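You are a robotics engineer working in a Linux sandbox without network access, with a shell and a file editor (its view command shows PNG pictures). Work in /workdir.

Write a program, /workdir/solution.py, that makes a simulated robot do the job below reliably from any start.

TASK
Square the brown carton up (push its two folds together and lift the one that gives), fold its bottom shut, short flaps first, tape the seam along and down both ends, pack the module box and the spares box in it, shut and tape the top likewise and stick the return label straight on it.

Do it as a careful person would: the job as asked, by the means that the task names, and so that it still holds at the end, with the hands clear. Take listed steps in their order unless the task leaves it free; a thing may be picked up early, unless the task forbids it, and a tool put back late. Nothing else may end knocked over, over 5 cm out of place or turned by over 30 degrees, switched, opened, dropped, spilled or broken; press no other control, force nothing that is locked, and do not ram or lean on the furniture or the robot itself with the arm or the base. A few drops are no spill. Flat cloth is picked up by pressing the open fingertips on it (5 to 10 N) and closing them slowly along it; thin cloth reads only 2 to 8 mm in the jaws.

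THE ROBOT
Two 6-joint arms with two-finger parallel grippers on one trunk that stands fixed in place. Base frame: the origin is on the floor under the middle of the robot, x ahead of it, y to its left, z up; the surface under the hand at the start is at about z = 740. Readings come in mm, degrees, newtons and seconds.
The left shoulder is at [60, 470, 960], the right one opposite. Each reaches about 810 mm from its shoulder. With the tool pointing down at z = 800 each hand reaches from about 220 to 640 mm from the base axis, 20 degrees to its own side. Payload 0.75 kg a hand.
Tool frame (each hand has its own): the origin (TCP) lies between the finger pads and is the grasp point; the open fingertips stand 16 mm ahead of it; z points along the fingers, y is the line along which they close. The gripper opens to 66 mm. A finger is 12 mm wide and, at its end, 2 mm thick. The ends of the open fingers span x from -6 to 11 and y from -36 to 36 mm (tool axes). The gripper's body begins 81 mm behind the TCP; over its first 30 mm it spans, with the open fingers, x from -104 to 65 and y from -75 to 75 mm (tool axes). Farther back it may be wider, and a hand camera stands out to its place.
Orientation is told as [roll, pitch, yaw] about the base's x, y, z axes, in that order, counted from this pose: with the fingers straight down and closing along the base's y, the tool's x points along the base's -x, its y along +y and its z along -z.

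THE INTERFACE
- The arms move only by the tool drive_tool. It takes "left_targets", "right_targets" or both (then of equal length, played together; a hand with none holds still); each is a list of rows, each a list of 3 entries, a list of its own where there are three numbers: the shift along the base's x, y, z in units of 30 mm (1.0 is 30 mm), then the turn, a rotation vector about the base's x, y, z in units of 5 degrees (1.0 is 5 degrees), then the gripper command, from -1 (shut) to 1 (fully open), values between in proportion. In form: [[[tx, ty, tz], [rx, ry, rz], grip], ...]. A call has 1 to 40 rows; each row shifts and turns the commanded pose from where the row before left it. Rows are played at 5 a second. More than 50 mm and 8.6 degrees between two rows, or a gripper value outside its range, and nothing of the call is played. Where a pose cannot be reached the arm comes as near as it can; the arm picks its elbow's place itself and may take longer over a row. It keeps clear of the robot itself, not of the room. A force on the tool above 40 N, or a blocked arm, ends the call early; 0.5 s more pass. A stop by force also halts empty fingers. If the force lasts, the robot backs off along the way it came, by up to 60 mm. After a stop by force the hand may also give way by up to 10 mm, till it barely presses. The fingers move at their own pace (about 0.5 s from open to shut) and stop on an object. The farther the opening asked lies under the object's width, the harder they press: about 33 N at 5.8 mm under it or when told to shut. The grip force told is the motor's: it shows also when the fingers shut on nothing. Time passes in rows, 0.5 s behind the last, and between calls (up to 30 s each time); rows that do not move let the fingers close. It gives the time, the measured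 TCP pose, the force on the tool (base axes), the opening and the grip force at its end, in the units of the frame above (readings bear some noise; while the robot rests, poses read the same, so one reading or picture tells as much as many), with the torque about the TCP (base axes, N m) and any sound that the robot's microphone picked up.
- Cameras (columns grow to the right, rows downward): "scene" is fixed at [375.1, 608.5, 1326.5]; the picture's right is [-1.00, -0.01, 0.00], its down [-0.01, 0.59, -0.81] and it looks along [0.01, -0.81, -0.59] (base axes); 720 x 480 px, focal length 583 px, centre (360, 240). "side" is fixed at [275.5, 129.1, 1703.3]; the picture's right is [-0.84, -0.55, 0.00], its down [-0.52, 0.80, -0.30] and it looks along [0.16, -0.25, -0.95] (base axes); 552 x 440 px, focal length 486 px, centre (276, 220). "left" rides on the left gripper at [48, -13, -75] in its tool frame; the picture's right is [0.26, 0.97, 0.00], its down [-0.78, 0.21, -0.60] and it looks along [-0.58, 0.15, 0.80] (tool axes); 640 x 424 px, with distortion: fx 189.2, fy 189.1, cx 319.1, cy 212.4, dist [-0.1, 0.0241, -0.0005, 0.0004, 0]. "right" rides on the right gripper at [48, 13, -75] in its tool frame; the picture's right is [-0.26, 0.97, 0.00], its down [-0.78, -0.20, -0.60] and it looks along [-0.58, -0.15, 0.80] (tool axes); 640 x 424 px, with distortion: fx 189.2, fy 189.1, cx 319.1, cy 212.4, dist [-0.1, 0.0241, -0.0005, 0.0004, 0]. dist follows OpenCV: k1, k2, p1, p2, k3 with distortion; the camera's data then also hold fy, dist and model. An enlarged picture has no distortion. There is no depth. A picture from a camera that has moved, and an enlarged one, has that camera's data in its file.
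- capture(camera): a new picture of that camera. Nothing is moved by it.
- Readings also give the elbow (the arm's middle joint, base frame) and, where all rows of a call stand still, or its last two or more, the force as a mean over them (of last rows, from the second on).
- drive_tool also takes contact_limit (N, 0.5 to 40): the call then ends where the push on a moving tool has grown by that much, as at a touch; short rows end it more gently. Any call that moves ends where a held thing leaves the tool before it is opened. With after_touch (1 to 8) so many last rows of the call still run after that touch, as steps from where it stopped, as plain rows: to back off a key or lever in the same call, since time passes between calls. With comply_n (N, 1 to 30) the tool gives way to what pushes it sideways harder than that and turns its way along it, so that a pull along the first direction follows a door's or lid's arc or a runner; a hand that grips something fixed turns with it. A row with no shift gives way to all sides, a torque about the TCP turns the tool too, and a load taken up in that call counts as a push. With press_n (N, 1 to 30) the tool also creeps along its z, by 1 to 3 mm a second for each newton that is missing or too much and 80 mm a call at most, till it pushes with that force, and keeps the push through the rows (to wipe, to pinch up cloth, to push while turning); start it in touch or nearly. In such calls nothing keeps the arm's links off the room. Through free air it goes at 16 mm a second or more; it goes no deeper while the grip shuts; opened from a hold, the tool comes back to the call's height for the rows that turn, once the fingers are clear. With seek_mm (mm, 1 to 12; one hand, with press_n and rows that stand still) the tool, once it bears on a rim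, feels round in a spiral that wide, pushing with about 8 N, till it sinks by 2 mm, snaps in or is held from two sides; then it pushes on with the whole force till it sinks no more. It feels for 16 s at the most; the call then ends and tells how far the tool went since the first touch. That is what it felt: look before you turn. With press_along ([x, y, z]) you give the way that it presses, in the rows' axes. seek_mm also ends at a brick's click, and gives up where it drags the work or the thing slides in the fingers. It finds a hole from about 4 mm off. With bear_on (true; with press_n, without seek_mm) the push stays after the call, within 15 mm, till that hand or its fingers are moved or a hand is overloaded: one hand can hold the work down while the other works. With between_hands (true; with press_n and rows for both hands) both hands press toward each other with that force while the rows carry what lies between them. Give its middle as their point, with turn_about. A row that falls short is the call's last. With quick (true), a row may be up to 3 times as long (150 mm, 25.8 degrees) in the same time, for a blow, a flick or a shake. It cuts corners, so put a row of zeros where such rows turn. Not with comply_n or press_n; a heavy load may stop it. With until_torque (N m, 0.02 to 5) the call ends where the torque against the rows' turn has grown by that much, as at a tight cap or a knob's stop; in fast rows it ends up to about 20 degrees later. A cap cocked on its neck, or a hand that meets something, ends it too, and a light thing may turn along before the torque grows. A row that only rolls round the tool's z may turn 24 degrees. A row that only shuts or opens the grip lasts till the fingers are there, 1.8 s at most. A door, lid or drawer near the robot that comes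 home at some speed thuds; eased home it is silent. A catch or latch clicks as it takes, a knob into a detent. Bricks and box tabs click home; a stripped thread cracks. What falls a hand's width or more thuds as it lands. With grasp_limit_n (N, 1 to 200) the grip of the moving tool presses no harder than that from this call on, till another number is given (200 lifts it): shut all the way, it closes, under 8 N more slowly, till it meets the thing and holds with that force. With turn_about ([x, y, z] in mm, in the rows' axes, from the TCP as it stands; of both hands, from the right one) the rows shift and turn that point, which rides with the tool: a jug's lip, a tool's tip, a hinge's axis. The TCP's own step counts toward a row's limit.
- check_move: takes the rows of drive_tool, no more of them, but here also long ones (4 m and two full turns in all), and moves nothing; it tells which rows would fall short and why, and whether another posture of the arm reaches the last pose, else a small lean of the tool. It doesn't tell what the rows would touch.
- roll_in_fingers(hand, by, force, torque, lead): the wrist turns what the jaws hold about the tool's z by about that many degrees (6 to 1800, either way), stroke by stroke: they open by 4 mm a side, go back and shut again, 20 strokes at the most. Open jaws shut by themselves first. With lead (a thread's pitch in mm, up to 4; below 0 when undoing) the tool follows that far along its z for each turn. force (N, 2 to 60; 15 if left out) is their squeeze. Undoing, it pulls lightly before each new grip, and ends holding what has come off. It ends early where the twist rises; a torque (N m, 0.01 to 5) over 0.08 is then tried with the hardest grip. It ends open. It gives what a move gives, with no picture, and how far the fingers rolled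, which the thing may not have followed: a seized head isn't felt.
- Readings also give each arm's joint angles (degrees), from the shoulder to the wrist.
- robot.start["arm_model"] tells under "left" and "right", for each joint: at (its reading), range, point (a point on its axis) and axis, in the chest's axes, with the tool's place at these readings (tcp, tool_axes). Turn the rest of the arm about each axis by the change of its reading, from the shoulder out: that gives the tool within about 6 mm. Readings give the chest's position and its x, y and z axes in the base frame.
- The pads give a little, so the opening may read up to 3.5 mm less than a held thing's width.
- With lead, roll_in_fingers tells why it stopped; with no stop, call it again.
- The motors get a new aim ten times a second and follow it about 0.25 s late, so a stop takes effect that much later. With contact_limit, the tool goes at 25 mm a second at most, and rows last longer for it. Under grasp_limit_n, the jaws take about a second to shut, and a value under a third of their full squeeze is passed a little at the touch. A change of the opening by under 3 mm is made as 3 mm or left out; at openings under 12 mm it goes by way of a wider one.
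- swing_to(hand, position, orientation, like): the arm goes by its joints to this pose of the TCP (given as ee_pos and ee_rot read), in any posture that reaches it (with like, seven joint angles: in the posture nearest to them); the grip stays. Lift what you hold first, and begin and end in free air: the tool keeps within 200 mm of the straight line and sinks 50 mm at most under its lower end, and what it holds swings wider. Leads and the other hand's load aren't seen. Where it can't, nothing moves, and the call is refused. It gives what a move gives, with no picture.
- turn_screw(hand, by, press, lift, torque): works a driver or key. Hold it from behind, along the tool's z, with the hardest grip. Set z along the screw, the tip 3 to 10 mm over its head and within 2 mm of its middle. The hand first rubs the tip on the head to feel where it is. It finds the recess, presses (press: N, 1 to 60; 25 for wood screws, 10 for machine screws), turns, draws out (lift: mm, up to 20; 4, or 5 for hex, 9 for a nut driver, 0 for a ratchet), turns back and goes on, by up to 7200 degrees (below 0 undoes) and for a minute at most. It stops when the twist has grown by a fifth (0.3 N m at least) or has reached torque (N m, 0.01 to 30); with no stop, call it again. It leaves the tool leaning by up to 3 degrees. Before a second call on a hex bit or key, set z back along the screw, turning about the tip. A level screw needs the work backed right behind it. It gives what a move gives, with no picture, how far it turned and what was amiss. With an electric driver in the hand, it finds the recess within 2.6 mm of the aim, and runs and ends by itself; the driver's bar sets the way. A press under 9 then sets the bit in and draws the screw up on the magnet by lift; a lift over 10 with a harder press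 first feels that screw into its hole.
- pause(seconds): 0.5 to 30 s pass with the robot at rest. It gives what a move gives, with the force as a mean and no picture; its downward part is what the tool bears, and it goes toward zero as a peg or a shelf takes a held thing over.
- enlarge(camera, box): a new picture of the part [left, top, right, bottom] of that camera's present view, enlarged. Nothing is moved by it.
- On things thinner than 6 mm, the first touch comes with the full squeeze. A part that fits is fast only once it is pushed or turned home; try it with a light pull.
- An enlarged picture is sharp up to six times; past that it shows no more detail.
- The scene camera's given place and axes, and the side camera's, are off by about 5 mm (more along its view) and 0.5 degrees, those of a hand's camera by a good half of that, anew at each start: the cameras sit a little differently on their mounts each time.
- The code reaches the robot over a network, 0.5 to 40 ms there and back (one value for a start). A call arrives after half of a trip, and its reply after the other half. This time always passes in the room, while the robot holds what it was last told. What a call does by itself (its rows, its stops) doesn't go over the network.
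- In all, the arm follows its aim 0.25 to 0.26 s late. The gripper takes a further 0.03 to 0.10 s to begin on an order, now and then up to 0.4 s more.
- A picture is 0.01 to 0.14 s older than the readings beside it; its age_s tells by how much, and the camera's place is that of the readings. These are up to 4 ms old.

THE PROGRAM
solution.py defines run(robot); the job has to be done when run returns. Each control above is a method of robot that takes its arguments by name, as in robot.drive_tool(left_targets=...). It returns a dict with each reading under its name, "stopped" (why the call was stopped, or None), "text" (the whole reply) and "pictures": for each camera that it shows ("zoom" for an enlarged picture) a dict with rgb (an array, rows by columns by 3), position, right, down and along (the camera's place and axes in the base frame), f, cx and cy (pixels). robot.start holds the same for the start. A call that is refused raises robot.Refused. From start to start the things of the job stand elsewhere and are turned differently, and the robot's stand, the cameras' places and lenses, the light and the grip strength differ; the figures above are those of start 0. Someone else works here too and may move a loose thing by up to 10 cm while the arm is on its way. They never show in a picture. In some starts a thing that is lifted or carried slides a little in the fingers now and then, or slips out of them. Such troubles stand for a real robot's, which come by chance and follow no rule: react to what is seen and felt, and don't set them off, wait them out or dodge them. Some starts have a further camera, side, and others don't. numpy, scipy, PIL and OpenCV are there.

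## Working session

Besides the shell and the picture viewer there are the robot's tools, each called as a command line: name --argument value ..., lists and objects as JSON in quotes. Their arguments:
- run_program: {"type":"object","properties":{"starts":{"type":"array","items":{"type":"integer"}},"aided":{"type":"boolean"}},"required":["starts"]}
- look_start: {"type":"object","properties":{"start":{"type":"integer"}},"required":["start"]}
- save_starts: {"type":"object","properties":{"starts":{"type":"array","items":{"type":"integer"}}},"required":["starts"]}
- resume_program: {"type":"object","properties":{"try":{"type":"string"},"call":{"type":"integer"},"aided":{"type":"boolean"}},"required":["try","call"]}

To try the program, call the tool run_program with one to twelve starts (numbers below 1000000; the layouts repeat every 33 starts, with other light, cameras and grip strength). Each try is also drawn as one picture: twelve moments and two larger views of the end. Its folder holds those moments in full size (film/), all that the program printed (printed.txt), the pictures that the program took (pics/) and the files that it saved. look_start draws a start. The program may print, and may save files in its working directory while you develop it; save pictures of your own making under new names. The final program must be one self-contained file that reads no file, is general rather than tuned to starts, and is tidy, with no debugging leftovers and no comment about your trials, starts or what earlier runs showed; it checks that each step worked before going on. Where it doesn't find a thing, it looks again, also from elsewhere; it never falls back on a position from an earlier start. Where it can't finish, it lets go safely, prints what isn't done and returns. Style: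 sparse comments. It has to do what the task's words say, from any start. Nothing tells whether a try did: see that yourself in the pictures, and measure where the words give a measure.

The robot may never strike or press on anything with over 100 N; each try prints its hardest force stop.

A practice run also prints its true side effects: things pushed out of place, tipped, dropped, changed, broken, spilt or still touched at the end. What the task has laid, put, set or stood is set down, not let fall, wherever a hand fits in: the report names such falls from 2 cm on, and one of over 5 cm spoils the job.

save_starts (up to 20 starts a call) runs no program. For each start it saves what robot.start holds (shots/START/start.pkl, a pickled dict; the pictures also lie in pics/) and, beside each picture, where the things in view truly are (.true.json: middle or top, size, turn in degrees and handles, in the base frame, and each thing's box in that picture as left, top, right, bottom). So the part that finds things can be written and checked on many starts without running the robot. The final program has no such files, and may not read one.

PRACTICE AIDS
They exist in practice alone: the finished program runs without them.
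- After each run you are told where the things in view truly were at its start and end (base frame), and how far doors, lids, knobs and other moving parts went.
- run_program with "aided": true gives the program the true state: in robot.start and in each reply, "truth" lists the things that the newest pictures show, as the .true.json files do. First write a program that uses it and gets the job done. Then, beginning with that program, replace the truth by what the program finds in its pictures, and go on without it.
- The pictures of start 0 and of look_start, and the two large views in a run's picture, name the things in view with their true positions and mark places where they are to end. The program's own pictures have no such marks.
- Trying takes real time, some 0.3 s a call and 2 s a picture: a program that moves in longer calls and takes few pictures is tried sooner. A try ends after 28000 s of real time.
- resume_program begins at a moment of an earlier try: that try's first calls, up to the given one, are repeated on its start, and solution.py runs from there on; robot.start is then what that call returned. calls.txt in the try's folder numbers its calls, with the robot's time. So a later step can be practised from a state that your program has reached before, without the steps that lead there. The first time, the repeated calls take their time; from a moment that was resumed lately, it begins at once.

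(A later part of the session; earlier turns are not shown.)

```bash
cd /workdir/runs; for r in 037 038 039 040 041 042; do echo $r $(wc -l < ${r}_start28/log.txt); done; grep -l "^\[1[0-9]\]" 0[3-7]*_start28/log.txt | tr '\n' ' '; f=$(grep -l "^\[1[0-9]\]" 0[3-7]*_start28/log.txt | tail -1); echo $f; head -48 $f | cut -c1-150
```

```text
037 54
038 16
039 58
040 93
041 29
042 9
030_start28/log.txt 037_start28/log.txt 039_start28/log.txt 040_start28/log.txt 050_start28/log.txt 051_start28/log.txt 051_start28/log.txt
[0] swing right 45 [ 34.  18. 117.   0.  45.  34.]
[1] r [ 359 -270 801] e[ 0 -0 1] 0d F[2 2 3] w66.0
[2] r [ 359 -273 753] e[-0 -3 1] 1d F[ 0 -1 14] w0.0
[3] r [ 359 -274 753] e[-0 -4 1] 0d F[-6 -4 32] w0.0
[3] swing left 13 [  54.   45.   76. -144.  -35.  -61.]
[4] l [ 526  -5 1007] e[-1 0 2] 0d F[ 1 -0 4] w66.0
[5] l [474 -86 960] e[115 -16 160] 84d F[-1 2 2] w66.0 left hand out of reach, approached as far as the arm can: row 15 (row 15: the arm can't take th
[6] l [472 -88 962] e[-2 -2 2] 1d F[-2 3 3] w0.0
[7] l [ 358 -113 774] e[-1 -3 9] 1d F[-8 12 3] w0.0
[8] l [ 358 -114 774] e[-1 -4 9] 1d F[-9 12 3] w0.0
[9] l [ 358 -114 774] e[-1 -4 9] 1d F[-8 11 3] w0.0
[9] -- 359 180 -1 0
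[10] l [356 -69 763] e[-3 1 -2] 1d F[ 9 -13 -6] w0.0
[11] l [356 -69 786] e[-3 1 -4] 1d F[ 4 -7 -7] w0.0
[12] l [ 357 -113 773] e[-2 -3 8] 1d F[-8 11 3] w0.0
[13] l [ 359 -116 765] e[-0 -6 14] 1d F[0 0 4] w0.0
[14] l [ 355 -109 750] e[-4 1 -1] 2d F[-4 6 1] w0.0 stopped: stopped in row 4 (right hand): the force on the tool passed its limit at 45 N (the readin
[14] -- 359 180 -1 10
[15] l [361 -73 754] e[ 2 -3 3] 1d F[ 10 -12 -9] w0.0
[16] l [360 -72 791] e[ 1 -2 1] 0d F[ 2 -3 -6] w0.0
[16] swing left 20 [  62.   38.   89. -142.  -26.  -59.]
[17] l [286 -76 805] e[ 1 -6 5] 1d F[ 6 -11 -4] w0.0
[18] l [285 -75 805] e[ 0 -5 5] 1d F[ 7 -12 -6] w0.0
[19] l [ 287 -115 781] e[ 2 -5 16] 2d F[-5 11 3] w0.0
[20] l [ 288 -115 781] e[ 3 -5 16] 2d F[-6 10 2] w0.0
[21] l [ 288 -115 781] e[ 3 -5 16] 2d F[-5 10 2] w0.0
[21] -- 285 180 -1 0
[22] l [287 -73 772] e[ 2 -3 7] 1d F[ 7 -12 -7] w0.0
[23] l [288 -72 796] e[ 3 -2 6] 1d F[ 4 -8 -7] w0.0
[24] l [ 287 -115 780] e[ 2 -5 15] 2d F[-6 11 3] w0.0
[25] l [ 287 -117 767] e[ 2 -7 16] 2d F[-5 9 5] w0.0
[26] l [ 284 -110 751] e[-1 0 0] 1d F[ 2 -2 3] w0.0
[26] -- 285 180 -1 10
[27] l [282 -69 749] e[-3 1 -2] 1d F[ 5 -10 -2] w0.0
[28] l [286 -72 794] e[ 1 -2 4] 0d F[ 2 -4 -7] w0.0
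[28] swing left 13 [  54.   45.   76. -144.  -35.  -61.]
[29] l [365 -75 816] e[ 6 -5 16] 2d F[-8 10 2] w0.0
[30] l [363 -75 817] e[ 4 -5 17] 1d F[-3 4 1] w33.0
[31] l [ 361 -117 782] e[ 2 -7 17] 2d F[-8 12 3] w33.0
[32] l [ 362 -118 782] e[ 3 -8 17] 2d F[-8 12 2] w33.0
[33] l [ 362 -118 782] e[ 3 -8 17] 2d F[-8 11 3] w33.0
[33] -- 359 180 0 0
[34] l [362 -74 770] e[ 3 -4 5] 1d F[ 10 -13 -7] w33.0
[35] l [361 -73 793] e[ 2 -3 3] 0d F[ 0 -2 -6] w33.0
[36] l [ 360 -118 780] e[ 1 -8 15] 2d F[-8 12 3] w33.0
[37] l [ 362 -120 770] e[ 3 -10 19] 2d F[-3 4 3] w33.0
[38] l [ 356 -112 751] e[-3 -2 -0] 1d F[-2 1 4] w33.0
[38] -- 359 180 0 10
```

```bash
cd /workdir/runs; sed -n 8,50p 040_start28/log.txt | cut -c1-140
```

```text
[5] tilt 0 0
[6] r [ 356 -267 754] e[-3 5 -0] 1d F[5 8 4] w0.0
[7] TRUE C[ 356 -184  742] y-90 t0 bb=0 bt=0 fb=0 ft=0 lb=0 lt=0 lw=2 rb=-0 rt=-0 rw=2
[7] B [ 356. -254.  746.] X [-0. -1. -0.] Y [ 1. -0.  0.] 2.0 res 0.8
[8] r [ 359 -273 821] e[ 0 -1 -3] 0d F[ 1 2 -6] w0.0
[8] swing right 39 [  10.   17.  132. -110.  -48.   43.]
[9] r [ 356 -265 818] e[ 0 -1 -2] 0d F[2 1 2] w0.0
[10] r [ 355 -264 768] e[-1 0 -2] 0d F[-5 -1 6] w0.0
[11] r [ 366 -261 761] e[10 3 11] 2d F[-5 -1 23] w0.0
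[12] r [ 366 -261 761] e[ 1 -0 0] 0d F[-3 -1 7] w0.0
[12] tilt 45 0
[13] r [ 373 -239 760] e[ 7 -8 0] 1d F[-6 -8 16] w0.0
[14] TRUE C[ 364 -162  742] y-90 t0 bb=0 bt=0 fb=0 ft=0 lb=0 lt=0 lw=2 rb=-0 rt=-0 rw=2
[14] B [ 364. -232.  746.] X [-0. -1. -0.] Y [ 1. -0. -0.] 2.0 res 0.7
[15] r [ 362 -232 823] e[-4 -1 -7] 1d F[ 0 1 -6] w0.0
[15] swing right 38 [ 14.  18. 129.  71.  47.  46.]
[16] r [ 386 -335 765] e[-2 -0 -3] 0d F[0 1 1] w0.0
[17] r [ 362 -243 817] e[-2 -1 -3] 1d F[1 1 3] w0.0
[18] r [ 362 -243 767] e[-2 -1 -3] 0d F[-5 -2 4] w0.0
[19] r [ 368 -240 755] e[4 1 5] 1d F[-4 -1 14] w0.0
[20] r [ 368 -241 755] e[ 0 -0 0] 0d F[-2 -1 6] w0.0
[20] tilt 45 180
[21] r [ 366 -265 755] e[-2 5 0] 1d F[6 6 3] w0.0
[22] TRUE C[ 363 -183  742] y-91 t0 bb=0 bt=0 fb=0 ft=0 lb=0 lt=0 lw=2 rb=-0 rt=-0 rw=2
[22] B [ 362. -253.  746.] X [-0.01 -1.   -0.  ] Y [ 1.   -0.01  0.  ] 2.0 res 0.6
[23] r [ 366 -272 820] e[-1 -1 -5] 1d F[ 6 1 -6] w0.0
[23] swing right 39 [  15.   14.  129. -124.  -42.  -29.]
[24] r [ 478 -299 831] e[-0 -0 -6] 0d F[ 2 -0 -7] w0.0
[25] r [ 363 -265 816] e[ 1 -1 -4] 0d F[ 1 1 -7] w0.0
[26] r [ 360 -265 769] e[-2 -1 -1] 1d F[ 1 -1 4] w0.0
[27] r [ 361 -263 754] e[-1 1 4] 1d F[-11 -6 22] w0.0
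[28] r [ 361 -263 754] e[-0 0 0] 1d F[-0 -0 8] w0.0
[28] tilt 35 90
[29] r [ 368 -241 754] e[ 7 -8 0] 1d F[-5 -8 14] w0.0
[30] TRUE C[ 372 -163  742] y-91 t0 bb=0 bt=0 fb=0 ft=0 lb=0 lt=0 lw=2 rb=-0 rt=-0 rw=2
[30] B [ 370. -233.  746.] X [-0.02 -1.   -0.  ] Y [ 1.   -0.02  0.  ] 2.0 res 0.7
[31] r [ 360 -233 820] e[-2 -0 -4] 1d F[-1 1 -7] w0.0
[32] l [ 371 -101 804] e[-2 2 4] 0d F[-7 11 4] w0.0
[33] l [ 372 -104 752] e[-1 -2 4] 1d F[-3 6 4] w0.0
[34] l [ 372 -104 751] e[-1 -2 3] 1d F[ 3 -5 21] w0.0
[34] swing right 41 [ 36.  18. 111.   0.  51. -54.]
[35] r [ 370 -242 819] e[-0 1 -1] 0d F[-6 -6 2] w0.0
[36] r [ 390 -230 809] e[20 12 39] 6d F[2 0 1] w0.0 stopped: stopped in row 2 (right hand): the force on the tool passed its limit at 42 N (
```

```bash
cd /workdir/runs; for f in $(grep -l "lw=[3-9][0-9]\|\] [0-9][0-9]\.0 res" 0[2-6]*/log.txt); do echo -n "$f "; done; echo; f=$(grep -l "pop(b, C)" 04[3-9]*/solution.py | head -0); for r in 041 042 043 044 045; do echo == $r; grep -v TRUE ${r}_start28/log.txt | cut -c1-130 | head -26; done 2>/dev/null | head -75
```

```text
020_start28/log.txt 021_start28/log.txt 031_start28/log.txt 032_start28/log.txt 033_start28/log.txt 034_start28/log.txt 035_start28/log.txt 036_start28/log.txt 037_start28/log.txt 039_start28/log.txt 041_start28/log.txt 042_start28/log.txt 044_start28/log.txt 045_start28/log.txt 046_start28/log.txt 047_start28/log.txt 048_start28/log.txt 049_start28/log.txt 052_start28/log.txt 053_start28/log.txt 054_start28/log.txt 055_start28/log.txt 056_start28/log.txt 057_start28/log.txt 058_start28/log.txt 059_start28/log.txt 060_start28/log.txt 061_start28/log.txt 062_start28/log.txt 063_start28/log.txt 064_start28/log.txt 065_start28/log.txt 066_start28/log.txt 067_start28/log.txt 068_start28/log.txt 069_start28/log.txt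 
== 041
[33] B [ 362. -170.  812.] X [-0.02 -1.   -0.  ] Y [ 1.   -0.02 -0.  ] 79.2 res 0.7
[33] swing left 15 [ 49.  16. 119. 139.  29. -19.]
[33] swing right 29 [-18.  -1. 145.  82.  70. -11.]
[33] swing lowest {'left': 901, 'right': 901}
[34] l [365 17 941] e[-0 2 -2] 0d F[1 0 3] w0.0 | r [ 357 -354 942] e[-1 1 -0] 0d F[ 7 -3 -3] w0.0
[35] l [362 -9 811] e[-3 1 -1] 1d F[-3 5 5] w65.5 | r [ 358 -331 813] e[-1 -1 0] 0d F[-4 0 5] w65.8
[36] l [369 -37 809] e[ 4 8 -3] 2d F[-9 14 8] w65.5 | r [ 357 -296 812] e[-2 -1 -1] 0d F[ 3 -1 1] w65.8
[37] l [366 -46 811] e[ 1 -1 -1] 1d F[-9 14 5] w65.5 | r [ 360 -295 811] e[ 1 0 -1] 1d F[-4 -1 4] w65.8
[38] l [363 -47 812] e[-2 -2 -0] 1d F[ 2 -1 -5] w65.5 | r [ 359 -295 811] e[-1 0 -1] 0d F[4 1 0] w65.8
[39] l [358 -50 812] e[-6 -5 -0] 2d F[ 2 -5 -7] w65.5 | r [ 359 -294 813] e[-1 1 1] 0d F[2 0 0] w65.8
[40] B [ 362. -170.  813.] X [-0.02 -1.   -0.  ] Y [ 1.   -0.02 -0.  ] 79.2 res 0.7
[41] l [362 -64 817] e[-2 -3 5] 3d F[-4 9 5] w65.5 | r [ 361 -280 814] e[ 1 -1 1] 1d F[ 2 -3 2] w65.8
[42] B [ 377. -167.  812.] X [ 0.14 -0.99 -0.  ] Y [0.99 0.14 0.  ] 80.1 res 0.6
[43] l [351 -74 821] e[-13 -13  8] 4d F[-2 6 3] w65.5 | r [ 355 -274 813] e[-4 5 1] 1d F[ 4 -2 -6] w65.8
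[44] B [ 378. -172.  836.] X [ 0.13 -0.96  0.24] Y [ 0.99  0.13 -0.  ] 65.6 res 0.5
[45] l [349 -74 903] e[-15 -13  3] 4d F[ 6 -8 -7] w65.5 | r [ 353 -272 903] e[-7 8 3] 2d F[ 2 -1 -8] w65.8
[46] l [377  4 909] e[-13 -15  9] 3d F[-8 6 3] w65.5 | r [ 394 -194 909] e[4 5 9] 2d F[-5 -4 7] w65.2
[47] B [ 359. -126.  812.] X [-0.07 -1.   -0.  ] Y [ 1.   -0.07 -0.03] 74.1 res 0.9
[48] l [376  4 871] e[-14 -15 11] 3d F[ 4 -3 -7] w65.5 | r [ 406 -193 907] e[16 6 47] 7d F[5 1 2] w64.8 stopped: stopped in row 5 
[49] l [378  4 876] e[ 2 -1 5] 1d F[ 2 -1 -6] w65.5 | r [ 406 -193 907] e[-0 -0 -0] 0d F[-4 -1 -1] w65.5
[50] l [393 48 873] e[ 3 -2 13] 2d F[11 -7 -7] w65.5 | r [ 390 -230 865] e[-0 -0 5] 1d F[1 0 4] w66.0
[51] l [392 83 984] e[ 2 -2 14] 2d F[10 -6 -3] w65.5 | r [ 388 -267 971] e[-2 -2 1] 1d F[ 9 0 -2] w66.0
[52] B [ 338. -129.  799.] X [ 0.04 -1.   -0.  ] Y [ 1.    0.04 -0.  ] 51.7 res 0.7
== 042
[45] l [361 -66 817] e[-3 -5 5] 3d F[-5 10 5] w65.5 | r [ 359 -280 813] e[-1 -1 1] 1d F[ 1 -1 -2] w65.8
[46] B [ 374. -170.  818.] X [ 0.09 -0.99  0.05] Y [ 1.    0.09 -0.  ] 79.6 res 0.5
[49] l [356 -70 819] e[-8 -9 6] 3d F[-4 8 4] w65.5 | r [ 357 -277 813] e[-3 3 1] 1d F[ 2 -2 -2] w65.8
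[50] B [ 376. -171.  830.] X [ 0.11 -0.98  0.17] Y [0.99 0.11 0.  ] 71.0 res 0.7
[53] l [351 -74 820] e[-13 -13  8] 4d F[-3 7 3] w65.5 | r [ 354 -274 813] e[-5 5 1] 1d F[ 0 -2 -1] w65.8
[54] B [ 379. -172.  838.] X [ 0.13 -0.96  0.25] Y [0.99 0.14 0.  ] 65.1 res 0.7
== 043
[33] l [330 200 979] e[-0 -0 -1] 1d F[ 7 -6 1] w0.0
[33] swing right 21 [  65.   28.   92.   77.  -68. -148.]
[33] swing lowest {'right': 901}
[34] r [ 481 -63 1046] e[-2 2 -0] 1d F[ -4 -11  1] w0.0
[35] r [ 468 -58 1050] e[-2 2 0] 1d F[-5 -9 2] w0.0
[36] CHECK 0 -60 90 right hand would fall short: row 19, 20, 21 (row 19: the arm would meet the robot's body; short by 6.0 mm and 
[36] swing right 21 [ 65.  28.  92.  77. -68.  32.]
[36] swing lowest {'right': 975}
[37] r [ 469 -58 1049] e[-1 2 -1] 0d F[-4 -8 0] w0.0
[38] r [ 469 -58 1049] e[-1 2 -1] 1d F[-1 -3 2] w0.0
[39] CHECK 0 -60 -90 right hand would fall short: row 19, 20, 21 (row 19: the arm would meet the robot's body; short by 6.0 mm and
[39] swing right 30 [  58.   14.  114. -111.   65.   43.]
[39] swing lowest {'right': 875}
[40] r [405 -83 896] e[-1 2 -6] 1d F[ 6 10 -4] w0.0
[41] r [ 469 -159 1043] e[-1 1 -7] 1d F[ 6 9 -3] w0.0
[42] CHECK 0 -160 90 right hand would fall short: row 19, 20, 21 (row 19: the arm would meet the robot's body; short by 6.0 mm and
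[42] swing right 30 [  58.   14.  114. -111.   65. -137.]
[42] swing lowest {'right': 943}
[43] r [ 470 -161 1048] e[ 0 -1 -2] 0d F[ 0 1 -0] w0.0
[44] r [ 470 -160 1049] e[-0 -0 -1] 1d F[2 5 0] w0.0
[45] CHECK 0 -160 -90 right hand would fall short: row 19, 20, 21 (row 19: the arm would meet the robot's body; short by 5.0 mm an
[45] swing right 27 [  58.   18.  107.   54.  -51. -131.]
[45] swing lowest {'right': 875}
[46] r [ 424  8 1026] e[-1 1 -3] 1d F[-5 -8 2] w0.0
[47] r [ 469 -57 1048] e[-1 3 -2] 1d F[-3 -6 2] w0.0
[48] CHECK 20 -60 90 right hand would fall short: row 19, 20, 21 (row 19: the arm would meet the robot's body; short by 9.0 mm and
== 044
[33] B [ 362. -170.  812.] X [-0.02 -1.   -0.  ] Y [ 1.   -0.02 -0.  ] 79.2 res 0.7
[34] l [330 200 979] e[ 0 0 -1] 0d F[ 7 -6 1] w0.0
[34] swing right 30 [ 97.   6. 131. -72.  82.  47.]
[35] r [ 157 -406 895] e[-63 -14 -19] 81d F[ 7 1 -2] w0.0 right hand out of reach, approached as far as the arm can: row 12 (row 1
[36] r [ 154 -209 937] e[-75 -28 -30] 82d F[-3 -7 -1] w0.0
[37] r [ 165 -210 877] e[-71 -29 -27] 81d F[-0 1 4] w65.5
[38] r [ 237 -182 902] e[ 1 -1 -2] 1d F[ 2 -4 3] w65.5
[39] r [ 235 -180 904] e[-1 1 -0] 0d F[ 0 -1 2] w65.5
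[40] r [ 235 -180 903] e[-0 1 -1] 0d F[-0 2 -0] w65.5
[41] r [ 329 -180 883] e[-0 3 0] 1d F[-1 -5 5] w65.5
[42] r [ 329 -180 884] e[-0 3 1] 1d F[-1 -5 4] w2.5
[43] B [ 362. -170.  812.] X [-0.02 -1.   -0.  ] Y [ 1.   -0.02 -0.  ] 79.2 res 0.7
[44] r [ 452 -102 910] e[2 2 3] 1d F[-14 -13 -4] w2.5
[45] B [381. -97. 875.] X [-0.   -1.    0.01] Y [ 0.01 -0.01 -1.  ] 83.1 res 0.7
[46] r [ 452 -102 895] e[1 1 3] 1d F[2 2 4] w2.5
[47] r [ 451 -102 895] e[1 1 3] 0d F[-5 -5 -2] w23.5
```

```bash
cd /workdir/runs; grep -v TRUE 039_start28/log.txt | cut -c1-125 | head -44
```

```text
[1] B [ 358. -230.  746.] X [-0.01 -1.    0.  ] Y [ 1.   -0.01  0.  ] 2.0 res 0.8
[2] l [358 -35 841] e[-2 1 1] 1d F[-6 8 2] w0.0 | r [ 355 -426 838] e[-2 -0 -2] 0d F[-4 1 2] w0.0
[3] l [360 -52 770] e[-0 0 -0] 1d F[-6 9 4] w0.0 | r [ 355 -416 763] e[-3 -1 -2] 0d F[ 1 -2 4] w0.0
[4] r [ 357 -414 763] e[-0 1 -2] 0d F[ 2 -2 -7] w0.0
[5] r [ 357 -414 764] e[-0 1 -1] 0d F[-1 1 -7] w0.0
[6] r [ 357 -415 765] e[-0 0 0] 0d F[-2 1 -8] w0.0
[7] l [359 -53 742] e[-1 -1 2] 1d F[-5 8 4] w0.0 | r [ 359 -411 751] e[ 2 -0 2] 1d F[-4 -1 4] w0.0
[8] l [359 -52 739] e[-1 0 -1] 1d F[-3 4 10] w0.0
[9] r [ 359 -404 750] e[ 2 -1 1] 1d F[ 5 -2 -0] w0.0
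[10] r [ 357 -402 749] e[-1 1 0] 0d F[ 3 -1 3] w0.0
[11] r [ 357 -402 748] e[-1 1 -1] 0d F[-6 0 4] w0.0
[12] r [ 358 -402 748] e[ 1 1 -0] 0d F[-6 2 2] w0.0
[13] r [ 360 -397 749] e[ 2 -1 0] 0d F[ 3 -3 1] w0.0
[14] l [359 -53 739] e[-0 -0 -1] 1d F[-3 10 11] w0.0 | r [ 358 -394 749] e[0 3 0] 1d F[ 6 -5 -2] w0.0
[15] r [ 356 -393 766] e[-2 1 0] 1d F[ 7 -8 -9] w0.0
[16] l [359 -53 739] e[-0 -0 -1] 1d F[-0 11 10] w0.0 | r [ 354 -391 768] e[-3 3 2] 1d F[ 2 -12 -5] w0.0
[17] B [ 357. -222.  756.] X [-0.03 -1.   -0.  ] Y [ 1.   -0.03  0.  ] 10.0 res 0.7
[18] r [ 352 -385 798] e[-1 1 0] 1d F[ 6 -10 -5] w0.0 | l [359 -53 739] e[-0 -0 -1] 1d F[-1 8 13] w0.0
[19] r [ 353 -325 868] e[-1 -0 -1] 0d F[ 5 -4 -4] w0.0 | l [359 -53 739] e[-0 -0 -1] 0d F[1 1 8] w0.0
[20] B [ 359. -190.  806.] X [-0.01 -1.    0.01] Y [ 1.   -0.01  0.  ] 59.2 res 0.7
[21] l [363 -54 752] e[ 1 -2 12] 1d F[-2 4 22] w0.0 | r [ 356 -253 885] e[-1 1 -0] 0d F[-1 -2 -2] w0.0
[22] r [ 356 -254 884] e[-0 0 -0] 0d F[-3 -1 9] w0.0
[23] B [ 362. -154.  820.] X [-0.03 -1.   -0.06] Y [ 1.   -0.03  0.  ] 93.6 res 0.6
[24] l [364 78 936] e[-1 1 -4] 0d F[ 1 -1 -6] w0.0
[25] r [ 357 -194 872] e[-0 1 0] 0d F[-5 -2 7] w0.0
[26] r [ 359 -155 845] e[ 0 -0 1] 0d F[-6 -5 8] w0.0
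[27] B [ 363. -105.  793.] X [-0.03 -1.   -0.  ] Y [ 1.   -0.03 -0.  ] 135.0 res 0.5
[28] r [ 353 -345 854] e[-0 0 0] 0d F[1 1 3] w0.0
[29] r [ 353 -375 882] e[-0 0 -1] 0d F[-1 1 -6] w0.0
[30] r [ 353 -375 942] e[-1 -0 -1] 0d F[ 0 1 -5] w0.0
[31] B [ 362. -170.  812.] X [-0.02 -1.   -0.  ] Y [ 1.   -0.02 -0.  ] 79.2 res 0.7
[32] B [ 362. -170.  812.] X [-0.02 -1.   -0.  ] Y [ 1.   -0.02 -0.  ] 79.2 res 0.7
[32] swing left -20 [ 56.  16. 116.   2. -12. -56.]
[32] swing right 18 [-10. -11. 152. -91. -51.  -9.]
[33] l [363 14 920] e[-3 0 -2] 1d F[ 1 -3 2] w0.0 | r [ 357 -354 924] e[-1 -1 1] 0d F[ 7 -1 -4] w0.0
[34] l [363 -12 812] e[-2 -0 -0] 1d F[-3 6 4] w65.5 | r [ 356 -329 813] e[-3 -1 1] 1d F[-4 -0 5] w65.8
[35] l [362 -62 814] e[-2 1 1] 1d F[-3 9 4] w65.5 | r [ 358 -279 810] e[-1 -1 -3] 0d F[-4 -3 4] w65.8
[36] l [344 -79 822] e[-20 -17  9] 3d F[-2 4 4] w65.5 | r [ 352 -266 812] e[-8 12 -1] 3d F[-2 -4 -0] w65.8
[37] B [ 383. -170.  841.] X [ 0.18 -0.94  0.3 ] Y [0.98 0.19 0.  ] 59.4 res 0.4
[38] l [343 -76 899] e[-21 -13 -1] 3d F[-0 -1 -6] w65.5 | r [ 350 -263 903] e[-10 14  3] 4d F[-1 -0 -8] w65.8
[38] LIMIT left [369. -50. 900.] [  58.   26.   99.   84.    3. -130.]
[39] l [348 -64 899] e[ -52 -101  -1] 81d F[ 0 -2 -5] w65.5 | r [ 358 -248 903] e[-42 -70  3] 75d F[-6 -4 1] w65.8 left hand 
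[40] B [ 373. -145.  848.] X [ 0.09 -0.93  0.35] Y [ 1.   0.1 -0. ] 61.2 res 0.9
[41] l [350 -64 872] e[ -50 -102  12] 82d F[1 0 4] w65.5 | r [ 360 -248 863] e[-40 -70  3] 75d F[ 2 -1 3] w65.8
```

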